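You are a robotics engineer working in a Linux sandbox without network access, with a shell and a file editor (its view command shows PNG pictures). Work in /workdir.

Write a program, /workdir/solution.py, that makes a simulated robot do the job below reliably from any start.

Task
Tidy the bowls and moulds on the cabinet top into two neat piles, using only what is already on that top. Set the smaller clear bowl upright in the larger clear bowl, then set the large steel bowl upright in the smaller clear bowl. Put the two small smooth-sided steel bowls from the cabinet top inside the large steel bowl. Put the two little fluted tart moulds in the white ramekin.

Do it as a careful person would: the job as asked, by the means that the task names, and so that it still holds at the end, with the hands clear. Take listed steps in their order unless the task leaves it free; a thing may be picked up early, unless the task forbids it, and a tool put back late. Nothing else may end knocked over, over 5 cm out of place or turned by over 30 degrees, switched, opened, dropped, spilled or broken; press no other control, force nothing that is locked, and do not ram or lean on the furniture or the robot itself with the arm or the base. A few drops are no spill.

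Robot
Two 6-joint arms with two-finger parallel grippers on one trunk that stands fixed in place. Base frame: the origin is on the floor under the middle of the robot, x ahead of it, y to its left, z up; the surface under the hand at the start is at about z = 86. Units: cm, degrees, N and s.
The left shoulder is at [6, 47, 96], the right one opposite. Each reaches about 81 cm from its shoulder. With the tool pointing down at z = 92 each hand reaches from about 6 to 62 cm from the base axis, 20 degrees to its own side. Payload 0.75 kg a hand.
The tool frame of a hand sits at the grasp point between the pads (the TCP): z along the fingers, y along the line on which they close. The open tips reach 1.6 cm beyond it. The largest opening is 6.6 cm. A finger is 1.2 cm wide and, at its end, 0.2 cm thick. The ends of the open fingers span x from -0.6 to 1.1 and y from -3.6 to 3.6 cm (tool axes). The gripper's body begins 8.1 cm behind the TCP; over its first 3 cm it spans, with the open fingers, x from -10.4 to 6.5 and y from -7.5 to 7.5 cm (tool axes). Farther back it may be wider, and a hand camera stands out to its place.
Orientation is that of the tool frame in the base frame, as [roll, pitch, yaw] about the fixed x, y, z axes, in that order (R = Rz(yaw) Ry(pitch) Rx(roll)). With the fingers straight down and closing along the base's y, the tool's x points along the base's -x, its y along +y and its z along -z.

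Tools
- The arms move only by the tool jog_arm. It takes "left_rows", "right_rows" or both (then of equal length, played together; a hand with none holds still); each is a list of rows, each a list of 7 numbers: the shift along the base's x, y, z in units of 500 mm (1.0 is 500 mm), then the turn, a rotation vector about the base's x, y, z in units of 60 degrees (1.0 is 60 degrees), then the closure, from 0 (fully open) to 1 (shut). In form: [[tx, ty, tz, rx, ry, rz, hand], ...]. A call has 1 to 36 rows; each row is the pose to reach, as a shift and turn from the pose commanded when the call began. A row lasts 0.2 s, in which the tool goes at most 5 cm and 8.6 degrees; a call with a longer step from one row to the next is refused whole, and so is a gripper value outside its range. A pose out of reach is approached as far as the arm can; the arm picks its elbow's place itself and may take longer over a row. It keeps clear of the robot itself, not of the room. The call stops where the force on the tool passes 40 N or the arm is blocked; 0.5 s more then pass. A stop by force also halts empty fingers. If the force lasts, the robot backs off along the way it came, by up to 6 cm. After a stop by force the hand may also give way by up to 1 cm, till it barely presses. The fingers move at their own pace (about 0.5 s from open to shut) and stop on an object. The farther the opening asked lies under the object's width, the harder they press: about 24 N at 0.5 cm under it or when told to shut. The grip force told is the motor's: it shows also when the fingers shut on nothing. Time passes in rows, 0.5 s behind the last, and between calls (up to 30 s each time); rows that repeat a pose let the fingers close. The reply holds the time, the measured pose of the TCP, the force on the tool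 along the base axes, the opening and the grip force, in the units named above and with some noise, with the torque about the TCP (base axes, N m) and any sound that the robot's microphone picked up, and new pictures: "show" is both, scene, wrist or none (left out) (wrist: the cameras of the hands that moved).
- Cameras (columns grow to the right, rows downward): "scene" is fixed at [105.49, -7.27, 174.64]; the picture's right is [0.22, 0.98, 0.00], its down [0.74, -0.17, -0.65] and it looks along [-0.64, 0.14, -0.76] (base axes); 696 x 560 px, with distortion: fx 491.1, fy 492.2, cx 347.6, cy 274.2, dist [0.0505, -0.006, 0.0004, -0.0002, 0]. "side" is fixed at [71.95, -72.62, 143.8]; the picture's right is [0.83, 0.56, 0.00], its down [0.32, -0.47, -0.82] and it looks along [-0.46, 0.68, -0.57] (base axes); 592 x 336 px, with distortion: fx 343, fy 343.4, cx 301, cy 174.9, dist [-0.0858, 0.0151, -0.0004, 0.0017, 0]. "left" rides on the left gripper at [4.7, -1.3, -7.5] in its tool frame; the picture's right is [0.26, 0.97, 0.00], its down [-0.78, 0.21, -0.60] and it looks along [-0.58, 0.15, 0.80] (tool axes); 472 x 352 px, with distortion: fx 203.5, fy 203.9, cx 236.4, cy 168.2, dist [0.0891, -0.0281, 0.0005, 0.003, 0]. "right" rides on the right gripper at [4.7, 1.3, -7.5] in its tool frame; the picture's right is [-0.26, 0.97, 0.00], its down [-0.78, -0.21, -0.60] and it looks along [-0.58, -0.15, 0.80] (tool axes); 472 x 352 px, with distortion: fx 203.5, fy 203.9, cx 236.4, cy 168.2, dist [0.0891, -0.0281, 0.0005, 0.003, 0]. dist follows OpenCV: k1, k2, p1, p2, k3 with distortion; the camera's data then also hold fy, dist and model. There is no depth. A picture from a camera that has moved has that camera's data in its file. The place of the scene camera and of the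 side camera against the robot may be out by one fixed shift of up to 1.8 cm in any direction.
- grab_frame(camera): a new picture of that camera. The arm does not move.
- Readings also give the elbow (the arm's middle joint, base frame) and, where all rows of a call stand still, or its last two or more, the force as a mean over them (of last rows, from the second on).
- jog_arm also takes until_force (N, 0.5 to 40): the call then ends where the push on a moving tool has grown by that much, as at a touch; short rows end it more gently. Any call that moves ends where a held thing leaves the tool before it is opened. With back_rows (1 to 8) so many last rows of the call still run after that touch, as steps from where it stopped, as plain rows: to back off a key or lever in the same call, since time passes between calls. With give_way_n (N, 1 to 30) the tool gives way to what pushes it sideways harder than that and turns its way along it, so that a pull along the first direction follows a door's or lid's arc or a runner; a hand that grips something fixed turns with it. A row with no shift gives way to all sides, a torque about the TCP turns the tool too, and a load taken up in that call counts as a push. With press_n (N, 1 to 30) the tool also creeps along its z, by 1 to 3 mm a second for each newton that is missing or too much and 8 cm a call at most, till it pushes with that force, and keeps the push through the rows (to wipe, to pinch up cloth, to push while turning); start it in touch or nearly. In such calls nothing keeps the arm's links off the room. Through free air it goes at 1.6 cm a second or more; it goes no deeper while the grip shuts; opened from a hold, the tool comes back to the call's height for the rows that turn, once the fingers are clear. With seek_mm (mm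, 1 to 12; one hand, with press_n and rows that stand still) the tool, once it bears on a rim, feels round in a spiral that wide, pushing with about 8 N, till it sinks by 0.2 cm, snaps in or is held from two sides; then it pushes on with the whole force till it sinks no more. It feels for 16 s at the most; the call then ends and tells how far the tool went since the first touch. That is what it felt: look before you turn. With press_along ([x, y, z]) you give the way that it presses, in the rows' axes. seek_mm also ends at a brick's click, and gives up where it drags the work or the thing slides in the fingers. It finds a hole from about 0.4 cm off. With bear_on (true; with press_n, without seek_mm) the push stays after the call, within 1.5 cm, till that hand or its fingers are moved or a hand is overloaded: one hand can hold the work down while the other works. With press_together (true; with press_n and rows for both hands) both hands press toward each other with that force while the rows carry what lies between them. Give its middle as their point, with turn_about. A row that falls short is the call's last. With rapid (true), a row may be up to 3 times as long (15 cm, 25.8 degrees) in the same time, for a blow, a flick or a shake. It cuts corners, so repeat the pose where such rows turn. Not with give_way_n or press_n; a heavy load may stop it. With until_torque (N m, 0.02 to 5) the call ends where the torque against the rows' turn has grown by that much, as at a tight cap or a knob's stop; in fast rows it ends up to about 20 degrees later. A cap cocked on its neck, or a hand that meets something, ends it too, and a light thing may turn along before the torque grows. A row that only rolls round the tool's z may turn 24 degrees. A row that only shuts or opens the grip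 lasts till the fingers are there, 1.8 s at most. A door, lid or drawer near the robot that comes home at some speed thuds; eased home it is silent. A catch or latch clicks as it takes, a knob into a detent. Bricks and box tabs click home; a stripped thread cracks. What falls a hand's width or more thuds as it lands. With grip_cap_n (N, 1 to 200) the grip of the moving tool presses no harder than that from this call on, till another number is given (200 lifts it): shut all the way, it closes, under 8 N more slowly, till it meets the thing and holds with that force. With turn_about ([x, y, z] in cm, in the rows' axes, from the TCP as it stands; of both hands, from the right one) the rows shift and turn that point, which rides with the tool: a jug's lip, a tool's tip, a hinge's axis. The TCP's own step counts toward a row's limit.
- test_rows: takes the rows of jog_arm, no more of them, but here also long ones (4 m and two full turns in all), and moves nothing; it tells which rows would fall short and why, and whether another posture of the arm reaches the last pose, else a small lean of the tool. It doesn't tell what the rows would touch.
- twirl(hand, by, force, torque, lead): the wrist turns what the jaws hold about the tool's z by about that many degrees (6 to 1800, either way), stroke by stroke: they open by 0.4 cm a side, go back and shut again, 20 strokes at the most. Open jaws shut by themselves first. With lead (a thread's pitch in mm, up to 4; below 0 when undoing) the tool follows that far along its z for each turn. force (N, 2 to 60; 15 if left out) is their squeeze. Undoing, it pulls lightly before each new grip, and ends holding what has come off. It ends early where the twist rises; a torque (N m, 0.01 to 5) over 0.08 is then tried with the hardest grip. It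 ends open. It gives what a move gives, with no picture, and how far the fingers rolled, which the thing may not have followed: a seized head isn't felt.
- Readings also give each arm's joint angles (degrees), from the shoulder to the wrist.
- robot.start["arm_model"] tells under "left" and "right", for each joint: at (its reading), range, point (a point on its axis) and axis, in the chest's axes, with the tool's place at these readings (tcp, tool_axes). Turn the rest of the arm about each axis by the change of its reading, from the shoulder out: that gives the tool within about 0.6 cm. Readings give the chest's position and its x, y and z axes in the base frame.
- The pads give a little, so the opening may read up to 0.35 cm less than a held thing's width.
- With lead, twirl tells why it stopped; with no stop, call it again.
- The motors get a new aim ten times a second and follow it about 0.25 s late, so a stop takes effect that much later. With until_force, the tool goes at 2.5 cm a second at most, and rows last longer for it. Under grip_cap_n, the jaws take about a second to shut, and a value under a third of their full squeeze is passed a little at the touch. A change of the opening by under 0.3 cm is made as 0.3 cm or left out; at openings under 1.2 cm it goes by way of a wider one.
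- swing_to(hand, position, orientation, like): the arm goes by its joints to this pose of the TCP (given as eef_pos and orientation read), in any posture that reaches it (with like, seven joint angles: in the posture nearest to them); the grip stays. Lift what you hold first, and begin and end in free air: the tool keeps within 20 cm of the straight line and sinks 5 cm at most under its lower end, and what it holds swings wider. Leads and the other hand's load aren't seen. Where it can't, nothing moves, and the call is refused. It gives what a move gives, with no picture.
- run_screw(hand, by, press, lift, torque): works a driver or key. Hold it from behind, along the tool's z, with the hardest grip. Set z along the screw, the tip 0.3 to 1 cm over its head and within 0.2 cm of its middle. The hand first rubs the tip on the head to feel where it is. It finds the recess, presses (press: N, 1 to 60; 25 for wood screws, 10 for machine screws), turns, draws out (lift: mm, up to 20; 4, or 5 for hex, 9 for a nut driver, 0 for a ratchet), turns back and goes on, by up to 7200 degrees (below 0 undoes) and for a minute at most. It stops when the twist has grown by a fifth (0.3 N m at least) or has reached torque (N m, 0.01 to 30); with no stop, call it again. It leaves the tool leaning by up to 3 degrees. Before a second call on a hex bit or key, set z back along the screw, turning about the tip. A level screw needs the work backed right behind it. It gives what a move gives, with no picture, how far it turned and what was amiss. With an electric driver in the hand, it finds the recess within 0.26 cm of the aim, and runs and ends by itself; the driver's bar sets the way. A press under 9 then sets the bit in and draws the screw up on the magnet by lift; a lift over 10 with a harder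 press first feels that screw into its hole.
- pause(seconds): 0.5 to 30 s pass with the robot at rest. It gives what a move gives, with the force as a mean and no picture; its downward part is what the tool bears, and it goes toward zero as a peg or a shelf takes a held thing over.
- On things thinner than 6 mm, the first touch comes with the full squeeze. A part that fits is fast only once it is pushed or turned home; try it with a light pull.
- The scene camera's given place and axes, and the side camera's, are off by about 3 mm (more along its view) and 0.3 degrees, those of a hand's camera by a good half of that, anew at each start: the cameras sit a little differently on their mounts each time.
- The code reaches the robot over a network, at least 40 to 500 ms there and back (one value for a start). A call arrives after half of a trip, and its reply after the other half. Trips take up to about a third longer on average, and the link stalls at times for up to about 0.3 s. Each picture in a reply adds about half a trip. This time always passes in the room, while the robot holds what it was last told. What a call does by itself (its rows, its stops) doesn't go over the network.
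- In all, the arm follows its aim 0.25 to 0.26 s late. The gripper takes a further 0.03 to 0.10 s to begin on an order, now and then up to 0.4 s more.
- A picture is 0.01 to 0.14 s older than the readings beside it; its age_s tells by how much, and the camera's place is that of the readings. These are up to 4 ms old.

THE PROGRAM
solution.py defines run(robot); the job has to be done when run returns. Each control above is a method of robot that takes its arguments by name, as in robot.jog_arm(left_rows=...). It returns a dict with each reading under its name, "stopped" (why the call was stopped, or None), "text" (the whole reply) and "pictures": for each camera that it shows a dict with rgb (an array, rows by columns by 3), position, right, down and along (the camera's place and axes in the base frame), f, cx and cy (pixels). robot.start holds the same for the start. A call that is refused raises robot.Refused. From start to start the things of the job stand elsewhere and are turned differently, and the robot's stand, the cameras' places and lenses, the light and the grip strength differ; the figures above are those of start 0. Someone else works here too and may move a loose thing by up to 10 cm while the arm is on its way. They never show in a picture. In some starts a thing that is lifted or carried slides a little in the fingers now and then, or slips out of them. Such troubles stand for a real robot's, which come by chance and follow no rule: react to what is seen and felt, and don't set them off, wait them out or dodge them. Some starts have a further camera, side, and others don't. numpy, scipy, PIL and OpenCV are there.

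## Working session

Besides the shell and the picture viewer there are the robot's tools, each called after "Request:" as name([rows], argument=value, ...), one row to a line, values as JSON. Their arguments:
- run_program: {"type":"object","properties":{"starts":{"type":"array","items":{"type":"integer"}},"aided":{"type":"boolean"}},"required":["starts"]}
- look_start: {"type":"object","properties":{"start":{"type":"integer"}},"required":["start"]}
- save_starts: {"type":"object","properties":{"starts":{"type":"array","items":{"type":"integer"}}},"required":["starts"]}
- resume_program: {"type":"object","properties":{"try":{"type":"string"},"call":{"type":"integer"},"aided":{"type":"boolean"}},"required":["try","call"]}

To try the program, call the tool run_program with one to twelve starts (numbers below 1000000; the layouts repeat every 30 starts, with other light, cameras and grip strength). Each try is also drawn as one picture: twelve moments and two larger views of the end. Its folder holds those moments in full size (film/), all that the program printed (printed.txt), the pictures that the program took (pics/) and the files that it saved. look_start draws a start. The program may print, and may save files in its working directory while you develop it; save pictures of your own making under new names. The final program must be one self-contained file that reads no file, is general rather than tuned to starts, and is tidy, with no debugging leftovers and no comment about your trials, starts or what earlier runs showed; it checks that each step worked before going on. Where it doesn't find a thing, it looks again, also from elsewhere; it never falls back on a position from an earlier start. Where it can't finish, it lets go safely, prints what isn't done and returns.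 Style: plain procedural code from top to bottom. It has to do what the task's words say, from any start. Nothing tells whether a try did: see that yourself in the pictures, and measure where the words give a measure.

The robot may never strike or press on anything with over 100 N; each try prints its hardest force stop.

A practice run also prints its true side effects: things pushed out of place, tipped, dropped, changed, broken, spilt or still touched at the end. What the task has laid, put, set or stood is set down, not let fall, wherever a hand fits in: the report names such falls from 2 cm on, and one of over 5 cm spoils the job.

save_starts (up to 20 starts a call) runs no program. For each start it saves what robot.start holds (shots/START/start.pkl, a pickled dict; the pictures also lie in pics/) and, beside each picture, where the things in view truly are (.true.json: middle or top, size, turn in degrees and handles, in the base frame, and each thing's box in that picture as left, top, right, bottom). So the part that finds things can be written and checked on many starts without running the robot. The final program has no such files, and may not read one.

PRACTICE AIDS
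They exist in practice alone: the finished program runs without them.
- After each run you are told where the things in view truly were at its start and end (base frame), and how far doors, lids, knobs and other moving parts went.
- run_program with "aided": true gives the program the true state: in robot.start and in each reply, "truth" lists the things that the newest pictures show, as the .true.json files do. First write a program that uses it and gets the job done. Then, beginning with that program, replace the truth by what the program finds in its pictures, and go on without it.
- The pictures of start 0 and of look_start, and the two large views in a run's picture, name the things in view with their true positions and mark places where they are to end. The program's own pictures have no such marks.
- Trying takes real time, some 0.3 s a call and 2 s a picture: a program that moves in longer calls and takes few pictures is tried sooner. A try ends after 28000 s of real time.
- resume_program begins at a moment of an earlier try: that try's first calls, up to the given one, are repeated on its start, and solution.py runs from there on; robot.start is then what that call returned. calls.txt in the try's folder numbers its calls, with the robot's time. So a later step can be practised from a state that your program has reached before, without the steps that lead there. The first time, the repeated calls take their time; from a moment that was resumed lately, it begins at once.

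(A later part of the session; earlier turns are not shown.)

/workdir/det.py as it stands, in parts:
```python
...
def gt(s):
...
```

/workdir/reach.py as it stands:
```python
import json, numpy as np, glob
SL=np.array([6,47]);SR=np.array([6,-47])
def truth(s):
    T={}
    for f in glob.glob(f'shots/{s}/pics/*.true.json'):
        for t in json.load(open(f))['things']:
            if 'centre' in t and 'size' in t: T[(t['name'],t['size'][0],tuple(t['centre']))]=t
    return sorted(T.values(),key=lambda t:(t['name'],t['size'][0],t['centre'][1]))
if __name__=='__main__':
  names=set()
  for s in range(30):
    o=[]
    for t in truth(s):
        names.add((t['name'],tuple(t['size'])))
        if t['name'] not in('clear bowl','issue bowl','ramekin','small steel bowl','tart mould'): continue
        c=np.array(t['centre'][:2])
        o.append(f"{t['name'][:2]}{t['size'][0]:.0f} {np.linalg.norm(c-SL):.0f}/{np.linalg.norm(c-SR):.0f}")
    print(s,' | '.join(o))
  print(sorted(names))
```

```bash
cd /workdir && df -h . | tail -1 && cat > motion.py <<'EOF'
import cv2
import numpy as np
from scipy.spatial.transform import Rotation

# Lengths are in cm, angles in degrees. A pose is a 4x4 matrix in the base frame;
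# a thing's frame sits at the middle of its foot.
TOP = 86.0
UP = np.array([0.0, 0.0, 1.0])
DOWN = np.diag([-1.0, 1.0, -1.0])
SHOULDER = {'left': np.array([6.0, 47.0, 96.0]), 'right': np.array([6.0, -47.0, 96.0])}
UPPER_ARM, FOREARM, HAND, REACH = 30.58, 30.0, 20.0, 59.5
JOINT_PLAY = np.array([0.25, 1.1, 0.55, 0.35, 0.45, 0.35])
MAX_OPENING, RELEASE = 6.6, 1.2

# wall: outer (radius, height) from foot to rim; thick: wall thickness; lean: slope of the wall
# at the rim; bite: how far the fingers reach below the rim; gape: their opening before a grasp.
KINDS = {
    'big': dict(wall=[(4.6, 0), (7.2, 1.9), (8.9, 4.4), (9.7, 6.6), (10.0, 8.1)], thick=0.3),
    'mid': dict(wall=[(3.9, 0), (6.1, 1.6), (7.55, 3.75), (8.25, 5.6), (8.5, 6.9)], thick=0.3,
                lean=12, bite=2.3, gape=3.2),
    'steel': dict(wall=[(3.2, 0), (4.6, 1.7), (5.8, 3.6), (6.5, 6.1)], thick=0.2, lean=8, bite=2.0, gape=3.0),
    'ram': dict(wall=[(3.5, 0), (4.1, 5.0)], thick=0.35),
    'cup': dict(wall=[(3.1, 0), (3.85, 3.4)], thick=0.15, lean=7, bite=1.5, gape=2.6),
    'mould': dict(wall=[(1.85, 0), (3.15, 2.7)], thick=0.15, lean=20, bite=1.3, gape=2.4),
}
FLOOR = 0.4
CELL, MAP_ORIGIN, MAP_SHAPE = 0.1, np.array([10.0, -70.0]), (900, 1400)


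# ---------------------------------------------------------------- geometry

def make_pose(place, turn=np.eye(3)):
    place, turn = np.asarray(place, float), np.asarray(turn)
    pose = np.zeros(np.broadcast_shapes(place.shape[:-1], turn.shape[:-2]) + (4, 4))
    pose[..., :3, :3], pose[..., :3, 3], pose[..., 3, 3] = turn, place, 1
    return pose


def euler(axes, *angles):
    angles = np.stack(np.broadcast_arrays(*angles), -1)
    turns = Rotation.from_euler(axes, angles.reshape(-1, len(axes)), degrees=True).as_matrix()
    return turns.reshape(angles.shape[:-1] + (3, 3))


def apply(pose, points):
    return points @ np.swapaxes(pose[..., :3, :3], -1, -2) + pose[..., None, :3, 3]


def shifted(pose, by):
    return make_pose(pose[..., :3, 3] + by, pose[..., :3, :3])


def ring(radius, height, count):
    angle = np.linspace(0, 2 * np.pi, count, endpoint=False)
    return np.column_stack([radius * np.cos(angle), radius * np.sin(angle), np.full(count, height)])


def rim(kind):
    return KINDS[kind]['wall'][-1]


def combinations(*values):
    return [v.ravel() for v in np.meshgrid(*values, indexing='ij')]


# ---------------------------------------------------------------- arms

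def new_arm(side):
    """The hand's true pose is its reading, shifted by offset and turned by skew about the tool's axes."""
    return dict(side=side, shoulder=SHOULDER[side], offset=np.zeros(3), skew=np.eye(3),
                lead=np.zeros(6), opening=MAX_OPENING, pose=None)


def as_read(arm, poses):
    return make_pose(poses[..., :3, 3] - arm['offset'], poses[..., :3, :3] @ arm['skew'].T)


def wrist(arm, poses):
    """From the shoulder to the wrist."""
    read = as_read(arm, poses)
    return read[..., :3, 3] - HAND * read[..., :3, 2] - arm['shoulder']


def joints(arm, poses):
    """Heading, upper arm's rise, elbow's bend, and the wrist's roll, pitch and roll."""
    w = wrist(arm, poses)
    length = np.minimum(np.linalg.norm(w, axis=1), UPPER_ARM + FOREARM - 0.01)
    heading = np.degrees(np.arctan2(w[:, 1], w[:, 0]))
    rise = np.degrees(np.arctan2(w[:, 2], np.hypot(w[:, 0], w[:, 1])))
    upper = np.degrees(np.arccos((UPPER_ARM ** 2 + length ** 2 - FOREARM ** 2) / (2 * UPPER_ARM * length)))
    fore = np.degrees(np.arccos((FOREARM ** 2 + length ** 2 - UPPER_ARM ** 2) / (2 * FOREARM * length)))
    forearm = euler('ZY', heading, 90 - rise + fore)
    hand = Rotation.from_matrix(np.swapaxes(forearm, 1, 2) @ as_read(arm, poses)[:, :3, :3])
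    return np.column_stack([heading, rise + upper, upper + fore, hand.as_euler('ZYZ', degrees=True)])


def read_pose_at(arm, q):
    upper = euler('ZY', q[:, 0], 90 - q[:, 1])
    forearm = euler('ZY', q[:, 0], 90 - q[:, 1] + q[:, 2])
    hand = forearm @ euler('ZYZ', q[:, 3], q[:, 4], q[:, 5])
    return make_pose(arm['shoulder'] + UPPER_ARM * upper[:, :, 2] + FOREARM * forearm[:, :, 2]
                     + HAND * hand[:, :, 2], hand)


def strain(arm, poses):
    """A cost that is 0 where the arm takes these poses, and those a little above them, with ease."""
    q = joints(arm, poses)
    stretch = np.linalg.norm(wrist(arm, shifted(poses, 2 * UP)), axis=1) - REACH
    beyond = [20 * (stretch + 0.2), 0.15 * (stretch + 3), q[:, 2] - 150, abs(q[:, 3]) - 100,
              20 - q[:, 4], q[:, 4] - 118, abs(q[:, 5]) - 160]
    return np.maximum(beyond, 0).sum(0)


def within_reach(arm, poses):
    """The poses, drawn level toward the shoulder as far as the arm's length demands."""
    w = wrist(arm, poses)
    out = np.hypot(w[..., 0], w[..., 1])
    excess = np.maximum(out - np.sqrt(REACH ** 2 - w[..., 2] ** 2), 0)
    return shifted(poses, -w * [1, 1, 0] * (excess / out)[..., None])


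# ---------------------------------------------------------------- clearance

def hand_points(opening):
    """Points on the fingers and on the underside of the gripper's body, in the tool frame."""
    along, across, outer, side = combinations(np.linspace(0, 1, 11), [0, 0.5, 1], [0, 1], [-1, 1])
    fingers = np.column_stack([-0.35 - 1.65 * along + across * (1.2 + 3 * along),
                               side * (opening / 2 + outer * (0.2 + 2.7 * along)), 1.6 - 5.9 * along])
    parts = [([-2.5, 0, 2.9], [-opening / 2 - 2.9, opening / 2 + 2.9], [-5.2, -6.2, -7.2]),
             ([-3, 0, 3], np.linspace(-7.5, 7.5, 13), [-8.1]), ([-3, 3], [-7.5, 7.5], [-11]),
             (np.linspace(-10.4, 6.5, 15), [-3.5, 0, 3.5], [-8.1]), ([-10.4, 6.5], [-3.5, 3.5], [-11]),
             ([3.5, 6.5], [-3, 0, 3], [-7.3])]
    return np.vstack([fingers] + [np.column_stack(combinations(*part)) for part in parts])


def shell_points(kind):
    radii, heights = np.transpose(KINDS[kind]['wall'])
    return np.vstack([ring(np.interp(z, heights, radii), z, 20) for z in np.linspace(0, heights[-1], 6)])


def relief(things, margin):
    """Height map of the top with the hollow things on it, grown sideways by margin."""
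    heights = np.full(MAP_SHAPE, TOP, np.float32)
    for thing in things:
        kind = KINDS[thing['kind']]
        radii, levels = np.transpose(kind['wall'])
        middle = (thing['at'][:2] - MAP_ORIGIN) / CELL
        size = (radii[-1] + margin) / CELL + 1
        low, high = np.maximum(middle - size, 0).astype(int), np.minimum(middle + size, MAP_SHAPE).astype(int)
        i, j = np.ogrid[low[0]:high[0], low[1]:high[1]]
        r = np.hypot(i - middle[0], j - middle[1]) * CELL
        inside = np.maximum(np.interp(r + margin + kind['thick'], radii, levels), FLOOR)
        heights[i, j] = np.maximum(heights[i, j], np.where(r <= radii[-1] + margin, thing['at'][2] + inside, 0))
    return heights


def sunk(heights, poses, points):
    """How far each pose must rise for all its points to clear the height map."""
    world = apply(poses, points)
    cell = np.clip((world[..., :2] - MAP_ORIGIN) / CELL + 0.5, 0, np.array(MAP_SHAPE) - 1).astype(int)
    return (heights[cell[..., 0], cell[..., 1]] - world[..., 2]).max(-1)


# ---------------------------------------------------------------- planning

def rim_grip(kind, inward, twist):
    """The hand's pose in a thing's frame when it pinches the wall, the thing's middle to its inward side in y."""
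    shape, (radius, height) = KINDS[kind], rim(kind)
    wall = euler('X', inward * shape['lean'])
    depth = shape['bite'] - 1.6 * np.cos(np.radians(twist))
    turn = wall @ euler('Y', twist) @ DOWN
    place = np.array([0, -inward * (radius - shape['thick'] / 2), height]) - depth * wall[:, 2]
    return make_pose(place - 0.25 * turn[:, 0], turn)


def plan_pick(arm, thing, grip, maps):
    """Cost and hand pose of the best place on the rim for this grip."""
    yaw = np.arange(0, 360, 7.5)
    poses = make_pose(thing['at'], euler('Z', yaw)) @ grip
    points = hand_points(KINDS[thing['kind']]['gape'])
    cost = strain(arm, poses) + 0.002 * abs(abs(joints(arm, poses)[:, 5]) - 80)
    for weight, heights in maps:
        cost += weight * np.clip(sunk(heights, poses, points) + 0.5, 0, 2)
    return cost.min(), poses[cost.argmin()]


def pick_maps(things):
    return [(weight, relief(things, margin)) for weight, margin in ((5, 0.3), (0.7, 1.0), (0.2, 2.0))]


def plan_put(arm, kind, grip, seat, maps, fine=False):
    """Cost, hand pose and fall of the best way to leave a thing at seat with room to open the fingers."""
    inward = -np.sign(grip[1, 3])
    steps = ((7.5, 0.2, 4) if fine else (15, 0.4, 8))
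    yaw, shift, tilt, roll = combinations(np.arange(0, 360, steps[0]), np.arange(-0.4, 1.7, steps[1]),
                                          np.arange(-24, 25, steps[2]), [-10, 0, 10])
    middle = rim(kind)[1] / 2 * UP
    turn = euler('Z', yaw)
    thing = make_pose(seat + middle + turn[:, :, 1] * (inward * shift)[:, None],
                      turn @ euler('XY', inward * tilt, roll)) @ make_pose(-middle)
    cost = 0.3 * shift ** 2 + (tilt / 24) ** 2 + (roll / 16) ** 2
    rough = cost + strain(arm, thing @ grip)
    keep = np.argsort(rough)[:2500 if fine else 700]
    thing, cost = thing[keep], cost[keep]
    snug, roomy, others = maps
    fall = np.maximum(sunk(snug, thing, shell_points(kind)), sunk(roomy, thing @ grip, hand_points(RELEASE)))
    thing = shifted(thing, fall[:, None] * UP)
    poses = thing @ grip
    cost += fall + 2 * np.maximum(fall - 1.5, 0) + strain(arm, poses)
    cost += 0.002 * abs(abs(joints(arm, poses)[:, 5]) - 80)
    cost += np.clip(sunk(others, poses, hand_points(RELEASE)) + 0.5, 0, 2)
    best = cost.argmin()
    return cost[best], poses[best], (fall[best], shift[keep][best], tilt[keep][best], roll[keep][best])


def put_maps(pile, others):
    return relief(pile, 0), relief(pile + others, 0.2), relief(others, 1.5)


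def plan_move(arm, thing, seat, pile, others):
    """The grip with which this arm best takes the thing and leaves it at seat."""
    picking, putting = pick_maps(pile + others), put_maps(pile, others)
    best = dict(cost=np.inf)
    for twist, inward in zip(*combinations([0, -15, 15, -28, 28, -40, 40], [-1, 1])):
        grip = rim_grip(thing['kind'], inward, twist)
        cost = (twist / 35) ** 2 + 0.5 * (inward * arm['shoulder'][1] < 0)
        pick_cost, pick = plan_pick(arm, thing, grip, picking)
        if cost + pick_cost < min(best['cost'], 20):
            put_cost, put, info = plan_put(arm, thing['kind'], grip, seat, putting)
            if cost + pick_cost + put_cost < best['cost']:
                best = dict(cost=cost + pick_cost + put_cost, arm=arm, grip=grip, pick=pick, put=put, seat=seat,
                            info=(twist, inward, pick_cost, put_cost) + info)
    return best
EOF
cat > t_plan.py <<'EOF'
from motion import *
from det import gt
import time,sys
np.set_printoptions(precision=1,suppress=True,linewidth=200)
arms={s:new_arm(s) for s in SHOULDER}
RISE={('mid','big'):.4,('steel','mid'):.4,('cup','steel'):.4,('cup','cup'):.7,('mould','ram'):.4,('mould','mould'):.5}
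for s in map(int,sys.argv[1:]) if sys.argv[1:] else range(30):
    G=gt(s); T=[dict(kind=k,at=np.array([*p,86.])) for k in G for p in G[k]]
    get=lambda k:[t for t in T if t['kind']==k]
    t0=time.time();o=[]
    for base,seq in(('big',['mid','steel','cup','cup']),('ram',['mould','mould'])):
        pile=get(base)[:1]
        for k in seq:
            th=min([t for t in get(k) if not any(t is p for p in pile)],key=lambda t:np.linalg.norm(t['at']-pile[0]['at']))
            others=[t for t in T if t is not th and not any(t is p for p in pile)]
            seat=pile[-1]['at']+UP*RISE[k,pile[-1]['kind']]
            P=[plan_move(a,th,seat,pile,others) for a in arms.values()]
            b=min(P,key=lambda p:p['cost'])
            if 'arm' in b:
                i=b['info'];o.append(f"{k[:2]} {b['arm']['side'][0]} {b['cost']:.1f} tw{i[0]}{'+' if i[1]>0 else '-'} p{i[2]:.1f} f{i[4]:.1f} s{i[5]:.1f} t{i[6]},{i[7]}")
            else:o.append(k+' none')
            th['at']=seat;pile.append(th)
    print(s,' | '.join(o),round(time.time()-t0,1))
EOF
python3 t_plan.py
```

```text
/dev/vda        252G  1.7G   80G   3% /
0 mi l 2.3 tw-28+ p0.0 f0.8 s0.0 t-8,-10 | st r 0.2 tw0- p0.0 f0.0 s0.8 t0,0 | cu r 1.5 tw-28- p0.3 f0.4 s0.4 t-8,0 | cu l 3.5 tw40+ p0.0 f1.5 s0.0 t-8,10 | mo r 2.8 tw0- p0.0 f1.9 s0.4 t-8,0 | mo r 1.6 tw0- p0.0 f1.4 s0.4 t-8,0 3.6
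1 mi l 3.2 tw40+ p0.0 f1.2 s0.4 t-8,10 | st r 1.4 tw-28- p0.0 f0.3 s0.8 t0,0 | cu r 2.5 tw-28- p0.0 f1.2 s0.8 t0,0 | cu l 3.8 tw40+ p0.0 f1.5 s0.0 t-8,10 | mo r 2.8 tw0- p0.0 f1.9 s0.4 t-8,0 | mo r 1.6 tw0- p0.0 f1.4 s0.4 t-8,0 4.3
2 mi l 1.8 tw28+ p0.0 f0.5 s0.4 t-8,0 | st r 76.0 tw40- p0.0 f6.0 s-0.4 t24,10 | cu l 2.6 tw28+ p0.0 f0.9 s0.8 t-8,10 | cu l 2.4 tw-28+ p0.0 f0.9 s0.0 t-8,-10 | mo r 2.8 tw0- p0.0 f1.9 s0.4 t-8,0 | mo r 1.9 tw0- p0.3 f1.4 s0.4 t-8,0 3.6
3 mi l 2.2 tw-28+ p0.0 f0.8 s0.0 t-8,-10 | st r 0.6 tw-15- p0.0 f0.0 s0.8 t0,0 | cu r 1.7 tw28- p0.3 f0.4 s0.4 t-8,0 | cu l 2.8 tw40+ p0.0 f0.9 s0.0 t-8,0 | mo r 2.9 tw0- p0.1 f1.9 s0.4 t-8,0 | mo r 1.5 tw0- p0.0 f1.4 s0.4 t-8,0 3.4
4 mi l 20.8 tw-40+ p0.0 f6.9 s-0.4 t24,-10 | st r 2.7 tw40- p0.0 f0.6 s0.4 t-8,10 | cu r 3.9 tw40- p0.0 f1.4 s0.0 t-16,10 | cu l 88.6 tw40- p0.0 f5.5 s-0.4 t24,10 | mo r 2.9 tw0- p0.0 f1.9 s0.4 t-8,0 | mo r 1.6 tw0- p0.0 f1.4 s0.4 t-8,0 4.3
5 mi l 3.4 tw40+ p0.0 f1.2 s0.4 t-8,10 | st r 1.6 tw-28- p0.1 f0.3 s0.8 t0,0 | cu r 2.5 tw28- p0.0 f0.9 s0.8 t-8,10 | cu r 2.6 tw40- p0.1 f0.9 s0.0 t-8,0 | mo r 2.9 tw0- p0.0 f1.9 s0.4 t-8,0 | mo r 1.6 tw0- p0.0 f1.4 s0.4 t-8,0 3.8
6 mi l 1.0 tw-15+ p0.0 f0.5 s0.0 t-8,0 | st r 1.5 tw-28- p0.0 f0.3 s0.8 t0,0 | cu l 1.4 tw28+ p0.0 f0.4 s0.4 t-8,0 | cu l 1.5 tw-15+ p0.0 f0.9 s0.0 t0,0 | mo r 2.8 tw0- p0.0 f1.9 s0.4 t-8,0 | mo r 1.6 tw0- p0.0 f1.4 s0.4 t-8,0 3.4
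7 mi l 1.6 tw-28+ p0.0 f0.6 s0.0 t-8,0 | st r 0.7 tw-15- p0.0 f0.0 s0.8 t0,0 | cu r 1.5 tw-28- p0.0 f0.4 s0.4 t-8,0 | cu l 2.2 tw28+ p0.0 f0.9 s0.0 t-8,10 | mo r 2.8 tw0- p0.0 f1.9 s0.4 t-8,0 | mo r 1.5 tw0- p0.0 f1.4 s0.4 t-8,0 3.8
8 mi l 1.4 tw-28+ p0.0 f0.6 s0.0 t-8,0 | st r 2.8 tw-40- p0.0 f0.6 s0.4 t-8,-10 | cu l 1.7 tw28+ p0.0 f0.4 s0.4 t-8,0 | cu l 2.0 tw28+ p0.0 f0.7 s0.0 t-8,0 | mo r 2.8 tw0- p0.0 f1.9 s0.4 t-8,0 | mo r 1.6 tw0- p0.0 f1.4 s0.4 t-8,0 3.8
9 mi l 2.3 tw-28+ p0.0 f0.8 s0.0 t-8,-10 | st r 0.2 tw0- p0.0 f0.0 s0.8 t0,0 | cu r 1.0 tw0- p0.0 f0.6 s0.4 t0,0 | cu l 3.5 tw40+ p0.0 f1.5 s0.0 t-8,10 | mo r 2.8 tw0- p0.0 f1.9 s0.4 t-8,0 | mo r 1.6 tw0- p0.0 f1.4 s0.4 t-8,0 3.6
10 mi l 1.6 tw-28+ p0.0 f0.6 s0.0 t-8,0 | st r 2.6 tw40- p0.0 f0.6 s0.4 t-8,10 | cu l 2.5 tw28+ p0.0 f0.9 s0.8 t-8,10 | cu l 2.3 tw-28+ p0.0 f0.9 s0.0 t-8,-10 | mo r 2.8 tw0- p0.0 f1.9 s0.4 t-8,0 | mo r 1.6 tw0- p0.0 f1.4 s0.4 t-8,0 3.9
11 mi l 1.6 tw-28+ p0.0 f0.6 s0.0 t-8,0 | st r 0.7 tw-15- p0.0 f0.0 s0.8 t0,0 | cu r 1.5 tw-28- p0.0 f0.4 s0.4 t-8,0 | cu l 2.2 tw28+ p0.0 f0.9 s0.0 t-8,10 | mo r 2.9 tw0- p0.1 f1.9 s0.4 t-8,0 | mo r 1.6 tw0- p0.0 f1.4 s0.4 t-8,0 3.9
12 mi l 1.0 tw-15+ p0.0 f0.5 s0.0 t-8,0 | st r 1.5 tw-28- p0.0 f0.3 s0.8 t0,0 | cu l 1.4 tw28+ p0.0 f0.4 s0.4 t-8,0 | cu l 1.5 tw-15+ p0.0 f0.9 s0.0 t0,0 | mo r 2.8 tw0- p0.0 f1.9 s0.4 t-8,0 | mo r 1.5 tw0- p0.0 f1.4 s0.4 t-8,0 3.0
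13 mi l 1.7 tw-28+ p0.0 f0.6 s0.0 t-8,0 | st r 2.1 tw28- p0.0 f0.6 s0.0 t-8,10 | cu l 2.7 tw28+ p0.0 f0.9 s0.8 t-8,10 | cu l 2.4 tw-28+ p0.0 f0.9 s0.0 t-8,-10 | mo r 2.8 tw0- p0.0 f1.9 s0.4 t-8,0 | mo r 1.6 tw0- p0.1 f1.4 s0.4 t-8,0 2.9
14 mi l 1.6 tw-28+ p0.0 f0.6 s0.0 t-8,0 | st r 0.7 tw-15- p0.0 f0.0 s0.8 t0,0 | cu r 1.5 tw-28- p0.0 f0.4 s0.4 t-8,0 | cu l 2.2 tw28+ p0.0 f0.9 s0.0 t-8,10 | mo r 2.8 tw0- p0.0 f1.9 s0.4 t-8,0 | mo r 1.6 tw0- p0.0 f1.4 s0.4 t-8,0 3.6
15 mi l 2.5 tw-40+ p0.0 f0.7 s0.4 t-8,0 | st r 1.5 tw-28- p0.0 f0.3 s0.8 t0,0 | cu r 2.6 tw28- p0.0 f0.9 s0.8 t-8,10 | cu l 3.5 tw40+ p0.0 f1.5 s0.0 t-8,10 | mo r 2.9 tw0- p0.0 f1.9 s0.4 t-8,0 | mo r 1.6 tw0- p0.0 f1.4 s0.4 t-8,0 4.0
16 mi l 1.7 tw-28+ p0.0 f0.6 s0.0 t-8,0 | st r 2.6 tw40- p0.0 f0.6 s0.4 t-8,10 | cu l 2.6 tw28+ p0.0 f0.9 s0.8 t-8,10 | cu l 2.4 tw-28+ p0.0 f0.9 s0.0 t-8,-10 | mo r 2.8 tw0- p0.0 f1.9 s0.4 t-8,0 | mo r 1.6 tw0- p0.0 f1.4 s0.4 t-8,0 4.0
17 mi l 2.1 tw-28+ p0.0 f0.8 s0.0 t-8,-10 | st r 0.6 tw-15- p0.0 f0.0 s0.8 t0,0 | cu r 1.4 tw28- p0.0 f0.4 s0.4 t-8,0 | cu l 2.6 tw28+ p0.0 f0.9 s0.0 t-8,10 | mo r 2.9 tw0- p0.0 f1.9 s0.4 t-8,0 | mo r 1.6 tw0- p0.0 f1.4 s0.4 t-8,0 3.7
18 mi l 1.0 tw-15+ p0.0 f0.5 s0.0 t-8,0 | st r 1.5 tw-28- p0.0 f0.3 s0.8 t0,0 | cu l 1.4 tw28+ p0.0 f0.4 s0.4 t-8,0 | cu l 1.5 tw-15+ p0.0 f0.9 s0.0 t0,0 | mo r 2.8 tw0- p0.0 f1.9 s0.4 t-8,0 | mo r 1.5 tw0- p0.0 f1.4 s0.4 t-8,0 3.3
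19 mi l 1.6 tw-28+ p0.0 f0.6 s0.0 t-8,0 | st r 0.7 tw-15- p0.0 f0.0 s0.8 t0,0 | cu r 1.5 tw-28- p0.0 f0.4 s0.4 t-8,0 | cu l 2.2 tw28+ p0.0 f0.9 s0.0 t-8,10 | mo r 2.9 tw0- p0.0 f1.9 s0.4 t-8,0 | mo r 1.5 tw0- p0.0 f1.4 s0.4 t-8,0 3.5
20 mi l 2.2 tw-28+ p0.0 f0.8 s0.0 t-8,-10 | st r 64.9 tw40- p0.0 f6.0 s-0.4 t24,10 | cu l 2.8 tw28+ p0.0 f0.9 s0.8 t-8,10 | cu l 2.5 tw-28+ p0.0 f0.9 s0.0 t-8,-10 | mo l 2.4 tw15+ p0.0 f1.1 s0.0 t-24,0 | mo r 1.7 tw0- p0.0 f1.4 s0.4 t-8,0 3.6
21 mi l 16.2 tw-40+ p0.0 f5.6 s0.0 t16,-10 | st r 2.1 tw28- p0.0 f0.6 s0.0 t-8,10 | cu r 2.7 tw28- p0.0 f0.9 s0.8 t-8,10 | cu l 56.7 tw40- p0.0 f5.5 s-0.4 t24,10 | mo r 2.8 tw0- p0.0 f1.9 s0.4 t-8,0 | mo r 1.5 tw0- p0.0 f1.4 s0.4 t-8,0 3.6
22 mi l 1.8 tw28+ p0.0 f0.5 s0.4 t-8,0 | st r 3.0 tw40- p0.0 f0.6 s0.4 t-8,10 | cu l 2.7 tw28+ p0.0 f0.9 s0.8 t-8,10 | cu l 2.5 tw-28+ p0.0 f0.9 s0.0 t-8,-10 | mo r 2.9 tw0- p0.1 f1.9 s0.4 t-8,0 | mo r 1.6 tw0- p0.0 f1.4 s0.4 t-8,0 3.2
23 mi l 1.0 tw-15+ p0.0 f0.5 s0.0 t-8,0 | st r 1.5 tw-28- p0.0 f0.3 s0.8 t0,0 | cu l 1.4 tw28+ p0.0 f0.4 s0.4 t-8,0 | cu l 1.5 tw-15+ p0.0 f0.9 s0.0 t0,0 | mo l 2.6 tw15+ p0.0 f1.1 s0.0 t-24,0 | mo r 1.5 tw0- p0.0 f1.4 s0.4 t-8,0 3.1
24 mi l 1.6 tw-28+ p0.0 f0.6 s0.0 t-8,0 | st r 0.7 tw-15- p0.0 f0.0 s0.8 t0,0 | cu r 1.5 tw-28- p0.0 f0.4 s0.4 t-8,0 | cu l 2.2 tw28+ p0.0 f0.9 s0.0 t-8,10 | mo r 2.8 tw0- p0.0 f1.9 s0.4 t-8,0 | mo r 1.6 tw0- p0.0 f1.4 s0.4 t-8,0 3.5
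25 mi l 2.2 tw-28+ p0.0 f0.8 s0.0 t-8,-10 | st r 1.5 tw-28- p0.0 f0.3 s0.8 t0,0 | cu r 2.7 tw28- p0.1 f0.9 s0.8 t-8,10 | cu l 3.3 tw40- p0.0 f0.9 s0.0 t-8,0 | mo r 2.8 tw0- p0.0 f1.9 s0.4 t-8,0 | mo r 1.6 tw0- p0.0 f1.4 s0.4 t-8,0 3.5
26 mi l 1.6 tw-28+ p0.0 f0.6 s0.0 t-8,0 | st r 0.7 tw-15- p0.0 f0.0 s0.8 t0,0 | cu l 2.4 tw28+ p0.0 f0.9 s0.8 t-8,10 | cu l 2.2 tw28+ p0.0 f0.9 s0.0 t-8,10 | mo r 2.8 tw0- p0.0 f1.9 s0.4 t-8,0 | mo r 1.6 tw0- p0.0 f1.4 s0.4 t-8,0 3.0
27 mi l 1.9 tw28+ p0.0 f0.6 s0.0 t-8,0 | st r 1.2 tw-28- p0.0 f0.3 s0.8 t0,0 | cu l 2.7 tw28+ p0.0 f0.9 s0.8 t-8,10 | cu l 2.5 tw-28+ p0.0 f0.9 s0.0 t-8,-10 | mo r 2.8 tw0- p0.0 f1.9 s0.4 t-8,0 | mo r 1.6 tw0- p0.0 f1.4 s0.4 t-8,0 2.9
28 mi l 1.1 tw-15+ p0.0 f0.5 s0.0 t-8,0 | st r 3.0 tw40- p0.0 f0.6 s0.4 t-8,10 | cu l 1.5 tw28+ p0.0 f0.4 s0.4 t-8,0 | cu l 1.7 tw-28+ p0.0 f0.6 s0.0 t-8,0 | mo r 2.8 tw0- p0.0 f1.9 s0.4 t-8,0 | mo r 1.5 tw0- p0.0 f1.4 s0.4 t-8,0 3.0
29 mi l 2.2 tw28+ p0.0 f0.9 s0.0 t-8,10 | st r 9.0 tw-40- p0.0 f3.2 s0.0 t8,-10 | cu l 2.8 tw28+ p0.0 f0.9 s0.8 t-8,10 | cu l 2.6 tw-28+ p0.0 f0.9 s0.0 t-8,-10 | mo r 2.8 tw0- p0.0 f1.9 s0.4 t-8,0 | mo r 1.6 tw0- p0.0 f1.4 s0.4 t-8,0 3.3
```

```bash
cd /workdir && cat > /tmp/a.py <<'EOF'
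import sys; sys.path.insert(0,'/workdir')
from motion import *
import pickle
from det import gt
np.set_printoptions(precision=1,suppress=True,linewidth=200)
for s in (4,21,2,20,29): print(s,gt(s))
for run in ('004_start0','005_start1','005_start2'):
  L=pickle.load(open(f'/workdir/runs/{run}/log.pkl','rb'))
  for i,r in enumerate(L):
    if 'cmd' not in r: continue
    side=r['cmd'][0]; a=new_arm(side)
    P=make_pose(r[side+'_eef_pos'],Rotation.from_euler('xyz',r[side+'_orientation'],degrees=True).as_matrix())[None]
    d=np.linalg.norm(wrist(a,P))
    if d>59: print(run,i,side,round(d,2),r[side+'_joint angles'],joints(a,P)[0],np.abs(read_pose_at(a,joints(a,P))-P).max().round(4))
print(L[3]['text'])
EOF
python3 /tmp/a.py; cat runs/004_start0/printed.txt | tail -5
```

```text
4 {'mid': [[65.0, 23.6]], 'steel': [[67.2, -27.9]], 'ram': [[38.6, -18.3]], 'cup': [[40.6, 5.3], [44.3, 26.6]], 'mould': [[45.5, -30.9], [46.6, -7.2]], 'big': [[66.4, -7.0]]}
21 {'mid': [[63.9, 16.5]], 'big': [[63.6, -7.6]], 'steel': [[61.6, -27.5]], 'ram': [[44.6, -20.1]], 'cup': [[40.0, 1.8], [44.2, 23.1]], 'mould': [[38.9, -42.4], [38.3, -10.5]]}
2 {'mid': [[62.3, 38.2]], 'big': [[64.9, 10.3]], 'steel': [[59.2, -14.6]], 'ram': [[38.4, -7.2]], 'cup': [[32.4, 22.0], [37.2, 37.2]], 'mould': [[45.4, -19.2], [43.6, 8.3]]}
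20 {'mid': [[63.0, 37.8]], 'big': [[65.1, 9.3]], 'steel': [[58.6, -15.3]], 'ram': [[44.0, 1.3]], 'cup': [[33.9, 21.8], [34.8, 35.0]], 'mould': [[37.9, -19.0], [33.2, 5.3]]}
29 {'mid': [[56.2, 30.1]], 'big': [[62.2, 4.9]], 'steel': [[61.4, -21.1]], 'ram': [[46.9, -14.1]], 'cup': [[33.1, 7.8], [32.6, 24.4]], 'mould': [[35.4, -25.3], [32.0, -6.2]]}
clock: 5.6
left_eef_pos: [36.51, 29.88, 110.74]
left_orientation: [179.7, -0.5, 179.9]
left_ft_force: [0.0, 0.1, 0.3]
left_wrist_torque: [0.02, -0.07, 0.05]
left_opening: 6.6
left_finger_force: 0.1
left_joint angles: [29.3, -0.7, 0.0, 81.8, 0.0, 99.5, 29.2]
left_elbow: [10.9, 44.29, 126.09]
right_eef_pos: [39.22, -23.54, 98.67]
right_orientation: [162.3, -0.2, 124.8]
right_ft_force: [-1.5, -0.4, -9.1]
right_wrist_torque: [0.14, -0.37, -0.01]
right_opening: 3.0
right_finger_force: 0.1
right_joint angles: [35.1, -0.3, 0.0, 106.4, 0.2, 56.2, 90.2]
right_elbow: [10.71, -43.67, 126.0]
right joints allow a turn about the tool's z of: [80.0, -260.0]
chest position: [-0.0, 0.02, 96.0]
chest axes: [[1.0, 0.0, 0.0], [0.0, 1.0, 0.0], [0.0, 0.0, 1.0]]
    open [('mould', [34.5, -12.7, 87.4], 0, [86.0, 88.7]), ('mould', [32.7, -21.6, 87.8], 0, [86.4, 89.1]), ('ram', [32.7, -21.3, 88.5], 0, [86.0, 91.0])]
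154 right at [ 29.48 -24.34 106.88] err [ 0.11  0.02 -1.11] [-0.8  0.9 -0.4] F [1.7, 2.6, -9.5] None 1.2 0.0 []
    off [('mould', [34.5, -12.7, 87.4], 0, [86.0, 88.7]), ('mould', [32.7, -21.6, 87.8], 0, [86.4, 89.1]), ('ram', [32.7, -21.3, 88.5], 0, [86.0, 91.0])]
155 right at [ 18.66 -34.46 115.62] err [-0.01  0.28  0.74] [ 0.6 -0.4 -0. ] F [4.6, 1.1, -8.1] None 1.2 0.0 []
    end [('mould', [34.5, -12.7, 87.4], 0, [86.0, 88.7]), ('mould', [32.7, -21.6, 87.8], 0, [86.4, 89.1]), ('cup', [53.4, -6.8, 89.5], 169, [86.9, 92.1]), ('cup', [51.9, -3.3, 94.0], 30, [89.7, 98.2]), ('steel', [53.3, -6.5, 89.8], 0, [86.8, 92.9]), ('mid', [53.2, -6.4, 89.8], 0, [86.4, 93.3]), ('ram', [32.7, -21.3, 88.5], 0, [86.0, 91.0])]
```

```bash
cd /workdir && cat > /tmp/a.py <<'EOF'
import sys; sys.path.insert(0,'/workdir')
from motion import *
import pickle
np.set_printoptions(precision=1,suppress=True,linewidth=200)
for run in ('004_start0','005_start1','005_start2'):
  L=pickle.load(open(f'/workdir/runs/{run}/log.pkl','rb'))
  for i,r in enumerate(L):
    if 'cmd' not in r: continue
    side=r['cmd'][0]; a=new_arm(side)
    P=make_pose(r[side+'_eef_pos'],Rotation.from_euler('xyz',r[side+'_orientation'],degrees=True).as_matrix())[None]
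    d=np.linalg.norm(wrist(a,P))
    if d>57.5: print(run,i,side,round(d,2),r[side+'_joint angles'],joints(a,P)[0],np.abs(read_pose_at(a,joints(a,P))-P).max().round(4),[l for l in r['text'].split('\n') if ':' not in l or 'short' in l or 'reach' in l])
EOF
python3 /tmp/a.py
```

```text
(no output)
```

```bash
cd /workdir && sed -i 's/if d>57.5/if d>56/' /tmp/a.py && python3 /tmp/a.py; grep -n "left at\|goto" runs/004_start0/printed.txt | head -50
```

```text
2:6 goto 1 [45.68 18.96 97.7 ] [0.05 0.03 0.07]
3:11 goto 2 [47.57 17.7  91.77] [ 0.11  0.07 -0.3 ]
4:12 left at [47.49 17.65 91.76] err [-0.08 -0.05 -0.01] [0.1 0.  0. ] F [7.3, -4.1, 0.1] None 0.22 24.1 []
6:13 left at [47.1  17.76 93.69] err [-0.36  0.13 -1.38] [ 1.   1.4 -0.1] F [-0.2, -1.0, -10.1] None 0.22 23.9 []
8:14 left at [ 47.91  17.22 102.89] err [ 0.45 -0.41 -0.18] [-0.2  0.1 -0.1] F [-0.6, -0.1, -10.3] None 0.22 24.0 []
10:20 goto 2 [ 47.72   0.41 103.87] [-0.02  1.37  0.8 ]
12:23 goto 1 [48.27 -1.19 96.45] [-0.17 -0.03 -0.02]
14:24 left at [48.52 -1.4  93.38] err [ 0.08 -0.24 -0.09] [-0.1  0.  -0.1] F [19.2, -20.5, 11.7] None 0.22 24.2 []
16:25 left at [48.53 -1.42 93.4 ] err [ 0.01 -0.02  0.02] [-0.1 -0.1  0. ] F [-1.6, 0.7, 0.4] None 1.2 0.0 []
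18:26 left at [47.54 -0.38 96.57] err [-0.01 -0.09 -2.54] [ 1.5  1.5 -0.1] F [0.5, -1.2, -8.0] None 1.22 0.0 []
20:27 left at [ 38.    10.5  106.64] err [ 0.31 -0.43  2.07] [-0.9 -1.1  0.1] F [13.3, -14.0, 4.6] None 1.22 0.0 []
21:28 left at [ 32.08  40.56 111.23] err [0.08 0.56 1.23] [-1.4 -0.3  0.3] F [11.5, -2.5, 6.3] None 3.02 0.1 []
22:33 goto 1 [ 45.74 -31.91  97.15] [ 0.03 -0.07 -0.17]
23:36 goto 1 [ 47.04 -31.17  91.34] [-0.12  0.12 -0.18]
30:43 goto 1 [ 48.72  -9.91 102.57] [-0.03  0.11  0.05]
32:48 goto 2 [ 50.2  -11.64  95.32] [ 0.05 -0.12 -0.45]
42:58 goto 1 [34.63 16.2  95.05] [ 0.1   0.02 -0.08]
43:60 goto 0 [35.93 14.74 89.4 ] [ 0.    0.06 -0.09]
44:61 left at [35.9  14.66 89.31] err [-0.03 -0.08 -0.09] [-0.1  0.1 -0.5] F [-2.0, 1.3, 4.3] None 0.48 24.4 []
46:62 left at [35.66 15.04 90.69] err [-0.27  0.36 -1.8 ] [2.1 1.6 0.3] F [0.2, 0.2, -10.7] None 0.48 24.0 []
48:63 left at [ 36.27  14.36 100.46] err [ 0.34 -0.32 -0.03] [-0.  -0.  -0.2] F [-0.5, 0.6, -10.1] None 0.48 23.7 []
50:69 goto 2 [ 48.05  -0.01 101.23] [-2.64  3.26  0.74]
52:74 goto 2 [ 48.19  -0.21 100.81] [-5.5   5.36  6.58]
54:75 left at [48.47 -0.49 99.81] err [-5.22  5.08  8.58] [-1.7 -1.1  0.4] F [3.5, -3.9, 5.1] None 0.46 24.4 []
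56:76 left at [48.42 -0.46 99.98] err [-0.05  0.03  0.17] [0. 0. 0.] F [-9.5, 10.6, -3.8] None 1.15 0.1 []
58:77 left at [ 48.42  -0.46 100.  ] err [ 0.91 -1.02 -5.74] [-1.7 -1.1  0.4] F [-8.1, 10.2, -3.4] None 1.15 0.2 []
60:78 left at [ 38.91  10.25 107.6 ] err [ 0.46 -0.5  -0.4 ] [-0.1  0.2  0.2] F [14.3, -16.7, 6.5] None 1.15 0.1 []
61:84 goto 2 [33.68 29.33 94.95] [ 0.09  0.07 -0.18]
62:87 goto 1 [35.21 28.12 89.37] [-0.11 -0.03 -0.12]
63:88 left at [35.17 28.1  89.29] err [-0.04 -0.02 -0.08] [0.  0.2 0.1] F [-0.8, 1.8, 4.6] None 0.17 23.8 []
65:89 left at [34.82 28.4  91.12] err [-0.5   0.25 -1.37] [ 1.1  1.9 -0.1] F [-1.1, -1.1, -10.5] None 0.17 23.8 []
67:90 left at [ 35.65  27.98 100.41] err [ 0.33 -0.17 -0.08] [ 0.4 -0.1  0.1] F [0.2, -1.3, -10.4] None 0.17 24.2 []
69:96 goto 2 [ 48.93   0.74 100.9 ] [-1.86  4.4   0.41]
71:101 goto 2 [48.83  0.63 99.32] [-1.96  3.99 -6.48]
73:102 left at [48.83  0.61 99.39] err [-1.96  3.97 -3.41] [0.1 0.1 2. ] F [-2.4, 3.0, -4.5] None 0.17 23.9 []
75:103 left at [48.84  0.62 98.55] err [ 0.01  0.01 -0.84] [0.6 0.6 0. ] F [-3.6, 4.5, -5.1] None 1.18 0.0 []
77:104 left at [ 48.66   0.81 100.73] err [ 0.73 -0.83 -3.58] [-0.4 -0.4  1.8] F [-3.0, 3.4, -3.7] None 1.18 0.0 []
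79:105 left at [ 38.92  11.46 109.49] err [ 0.2  -0.59  0.76] [-0.4 -0.3 -0.2] F [13.7, -15.6, 7.1] None 1.18 0.0 []
80:106 left at [ 31.97  40.44 111.34] err [-0.03  0.44  1.34] [-1.1 -0.2 -0.2] F [12.0, -1.6, 6.7] None 2.98 0.0 []
81:113 goto 2 [ 29.6  -39.26  94.59] [ 0.05  0.05 -0.03]
82:116 goto 1 [ 31.53 -38.65  88.98] [ 0.03  0.03 -0.  ]
89:123 goto 1 [ 31.79 -22.22 100.04] [0.07 0.16 0.06]
91:126 goto 1 [ 31.82 -22.32  93.46] [-0.   -0.04 -0.08]
100:135 goto 1 [ 30.53 -11.36  94.6 ] [-0.02  0.03 -0.02]
101:137 goto 0 [31.61 -9.77 89.1 ] [-0.1  -0.07  0.12]
108:146 goto 2 [ 30.39 -23.46 100.08] [-0.04  0.03  0.1 ]
110:151 goto 2 [ 30.45 -23.13 104.82] [0.02 0.06 0.14]
```

```bash
cd /workdir && cat > /tmp/a.py <<'EOF'
import sys; sys.path.insert(0,'/workdir')
from motion import *
import pickle
np.set_printoptions(precision=1,suppress=True,linewidth=200)
L=pickle.load(open(f'/workdir/runs/004_start0/log.pkl','rb'))
for i in (16,17,18,19,20,23,24,41,42,43,66,67,68,69,72,73,74,75,77,96,99,100,101,102):
    r=L[i]
    if 'cmd' not in r: continue
    side=r['cmd'][0]; a=new_arm(side)
    P=make_pose(r[side+'_eef_pos'],Rotation.from_euler('xyz',r[side+'_orientation'],degrees=True).as_matrix())[None]
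    d=np.linalg.norm(wrist(a,P))
    print(i,side,round(d,2),r[side+'_eef_pos'],r[side+'_joint angles'],joints(a,P)[0],r['cmd'][1],r['stopped'])
print(L[74]['text'])
EOF
python3 /tmp/a.py; sed -n 66,78p runs/004_start0/calls.txt | cut -c1-200
```

```text
clock: 104.5
left_eef_pos: [48.19, -0.21, 100.81]
left_orientation: [-157.9, -0.3, -137.9]
left_ft_force: [-3.0, 2.6, 2.7]
left_wrist_torque: [0.29, 0.16, 0.05]
left_opening: 0.46
left_finger_force: 23.8
left_joint angles: [48.1, 53.0, 0.0, 17.6, 0.2, 87.4, 90.3]
left_elbow: [24.43, 26.5, 109.3]
left hand out of reach, approached as far as the arm can: row 1 (row 1: the arm is stretched; short by 2.4 cm and 1.0 degrees)
right_eef_pos: [29.72, -35.44, 111.01]
right_orientation: [162.7, -0.1, 130.7]
right_ft_force: [5.7, 1.9, 0.4]
right_wrist_torque: [-0.03, -0.11, -0.03]
right_opening: 3.02
right_finger_force: 0.0
right_joint angles: [21.7, -28.1, 0.0, 108.9, 5.8, 82.9, 71.0]
right_elbow: [-2.29, -50.31, 125.31]
left joints allow a turn about the tool's z of: [260.0, -80.0]
chest position: [0.0, -0.0, 96.0]
chest axes: [[1.0, 0.0, 0.0], [0.0, 1.0, 0.0], [0.0, 0.0, 1.0]]
66 98.6 s jog_arm
67 99.5 s jog_arm
68 100.5 s jog_arm
69 100.6 s grab_frame
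70 101.7 s jog_arm
71 102.6 s jog_arm
72 103.6 s jog_arm
73 104.5 s jog_arm
74 104.7 s grab_frame
75 106.1 s jog_arm
76 108.6 s jog_arm
77 109.6 s jog_arm
78 111.8 s jog_arm
```

```bash
cd /workdir && sed -i "s/    if 'cmd' not in r: continue//; s/side=r\['cmd'\]\[0\]/side='left'/; s/,r\['cmd'\]\[1\],r\['stopped'\]/,[l[-70:] for l in r['text'].split(chr(10)) if 'reach' in l]/; s/^print(L.74.*//" /tmp/a.py; python3 /tmp/a.py
```

```text
16 left 60.56 [47.88, 0.83, 105.05] [47.9, 50.0, 0.0, 15.4, -0.2, 90.2, 90.1] [-47.8  28.3   3.2   0.1  90.8 -90.1] [': row 7 (row 7: the arm is stretched; short by 1.5 cm and 1.0 degrees)']
17 left 60.58 [47.8, 0.63, 104.76] [48.0, 50.7, 0.0, 14.6, -0.2, 90.5, 90.1] [-48.   27.5   2.1   0.2  91.2 -90.2] [': row 1 (row 1: the arm is stretched; short by 2.3 cm and 2.0 degrees)']
18 left 60.57 [47.71, 0.54, 104.24] [48.1, 51.0, 0.0, 14.8, -0.1, 90.6, 90.1] [-48.1  27.2   2.4   0.2  91.2 -90.2] [': row 1 (row 1: the arm is stretched; short by 2.1 cm and 2.0 degrees)']
19 left 60.57 [47.72, 0.41, 103.87] [48.2, 51.9, 0.0, 13.8, 0.0, 91.0, 90.1] [-48.2  26.8   2.2   0.1  91.1 -90.2] [': row 1 (row 1: the arm is stretched; short by 1.7 cm and 2.0 degrees)']
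20 left 60.57 [47.72, 0.41, 103.87] [48.2, 51.9, 0.0, 13.8, 0.0, 91.0, 90.1] [-48.2  26.8   2.2   0.1  91.1 -90.2] [': row 1 (row 1: the arm is stretched; short by 1.7 cm and 2.0 degrees)']
23 left 59.78 [48.27, -1.19, 96.45] [48.7, 51.0, 0.0, 29.9, 0.2, 77.3, 89.4] [-48.7  27.8  18.6  -0.1  77.3 -89.5] []
24 left 59.08 [48.52, -1.4, 93.38] [48.6, 50.5, 0.0, 36.9, 0.3, 70.5, 89.5] [-48.6  28.3  25.5  -0.3  70.6 -89.5] []
41 left 39.1 [31.86, 40.6, 111.11] [0.1, -28.7, 0.0, 110.8, 18.8, 81.9, 41.6] [ -0.  107.5  99.6 -18.8  82.  -41.7] []
42 left 39.09 [31.85, 40.6, 111.12] [0.1, -28.7, 0.0, 110.9, 18.8, 81.9, 41.6] [ -0.1 107.6  99.6 -18.7  81.9 -41.7] []
43 left 39.09 [31.85, 40.6, 111.12] [0.1, -28.7, 0.0, 110.9, 18.8, 81.9, 41.6] [ -0.1 107.6  99.6 -18.7  81.9 -41.7] []
66 left 60.51 [48.0, 0.04, 101.46] [48.1, 52.9, 0.0, 16.3, 0.2, 88.9, 90.3] [-48.1  26.1   5.4  -0.2  88.7 -90.3] [': row 1 (row 1: the arm is stretched; short by 2.3 cm and 1.0 degrees)']
67 left 60.54 [48.05, -0.01, 101.27] [48.1, 52.9, 0.0, 16.7, 0.2, 88.6, 90.3] [-48.1  25.3   4.3  -0.2  89.2 -90.3] [': row 1 (row 1: the arm is stretched; short by 2.1 cm and 1.0 degrees)']
68 left 60.52 [48.05, -0.01, 101.23] [48.1, 52.9, 0.0, 16.8, 0.2, 88.5, 90.3] [-48.1  25.7   5.1  -0.2  88.8 -90.3] [': row 1 (row 1: the arm is stretched; short by 2.2 cm and 1.0 degrees)']
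69 left 60.52 [48.05, -0.01, 101.23] [48.1, 52.9, 0.0, 16.8, 0.2, 88.5, 90.3] [-48.1  25.7   5.1  -0.2  88.8 -90.3] [': row 1 (row 1: the arm is stretched; short by 2.2 cm and 1.0 degrees)']
72 left 60.51 [48.09, -0.08, 100.84] [48.1, 52.9, 0.0, 17.5, 0.2, 88.0, 90.3] [-48.1  25.5   5.5  -0.2  88.4 -90.3] [': row 1 (row 1: the arm is stretched; short by 2.3 cm and 0.0 degrees)']
73 left 60.48 [48.19, -0.21, 100.81] [48.1, 53.0, 0.0, 17.6, 0.2, 87.4, 90.3] [-48.2  26.    6.7  -0.2  87.2 -90.3] [': row 1 (row 1: the arm is stretched; short by 2.4 cm and 1.0 degrees)']
74 left 60.48 [48.19, -0.21, 100.81] [48.1, 53.0, 0.0, 17.6, 0.2, 87.4, 90.3] [-48.2  26.    6.7  -0.2  87.2 -90.3] [': row 1 (row 1: the arm is stretched; short by 2.4 cm and 1.0 degrees)']
75 left 60.5 [48.47, -0.49, 99.81] [48.1, 53.7, 0.0, 18.2, 0.2, 86.1, 90.2] [-48.1  24.6   5.9  -0.2  86.7 -90.2] [': row 3 (row 3: the arm is stretched; short by 0.6 cm and 0.0 degrees)']
77 left 60.52 [48.42, -0.46, 100.0] [48.1, 53.9, 0.0, 17.3, 0.2, 86.7, 90.2] [-48.1  24.4   5.2  -0.2  87.2 -90.2] [': row 1 (row 1: the arm is stretched; short by 0.3 cm and 1.0 degrees)']
96 left 60.57 [48.93, 0.74, 100.9] [47.2, 55.2, 0.0, 12.8, -0.2, 90.7, 91.0] [-47.2  24.    2.3   0.3  90.3 -91. ] [': row 1 (row 1: the arm is stretched; short by 2.5 cm and 1.0 degrees)']
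99 left 60.55 [48.96, 0.66, 98.58] [47.3, 56.2, 0.0, 15.0, -0.2, 89.6, 90.8] [-47.3  22.6   3.8   0.3  89.7 -90.8] [': row 1 (row 1: the arm is stretched; short by 2.6 cm and 1.0 degrees)']
100 left 60.58 [48.83, 0.63, 99.32] [47.3, 55.6, 0.0, 14.7, -0.2, 89.9, 90.8] [-47.4  22.5   2.1   0.3  90.7 -90.8] [': row 1 (row 1: the arm is stretched; short by 2.8 cm and 1.0 degrees)']
101 left 60.58 [48.83, 0.63, 99.32] [47.3, 55.6, 0.0, 14.7, -0.2, 89.9, 90.8] [-47.4  22.5   2.1   0.3  90.7 -90.8] [': row 1 (row 1: the arm is stretched; short by 2.8 cm and 1.0 degrees)']
102 left 60.58 [48.83, 0.61, 99.39] [47.3, 55.6, 0.0, 14.6, -0.2, 89.9, 90.7] [-47.4  22.5   2.1   0.3  90.7 -90.8] [': row 1 (row 1: the arm is stretched; short by 0.5 cm and 0.0 degrees)']
```

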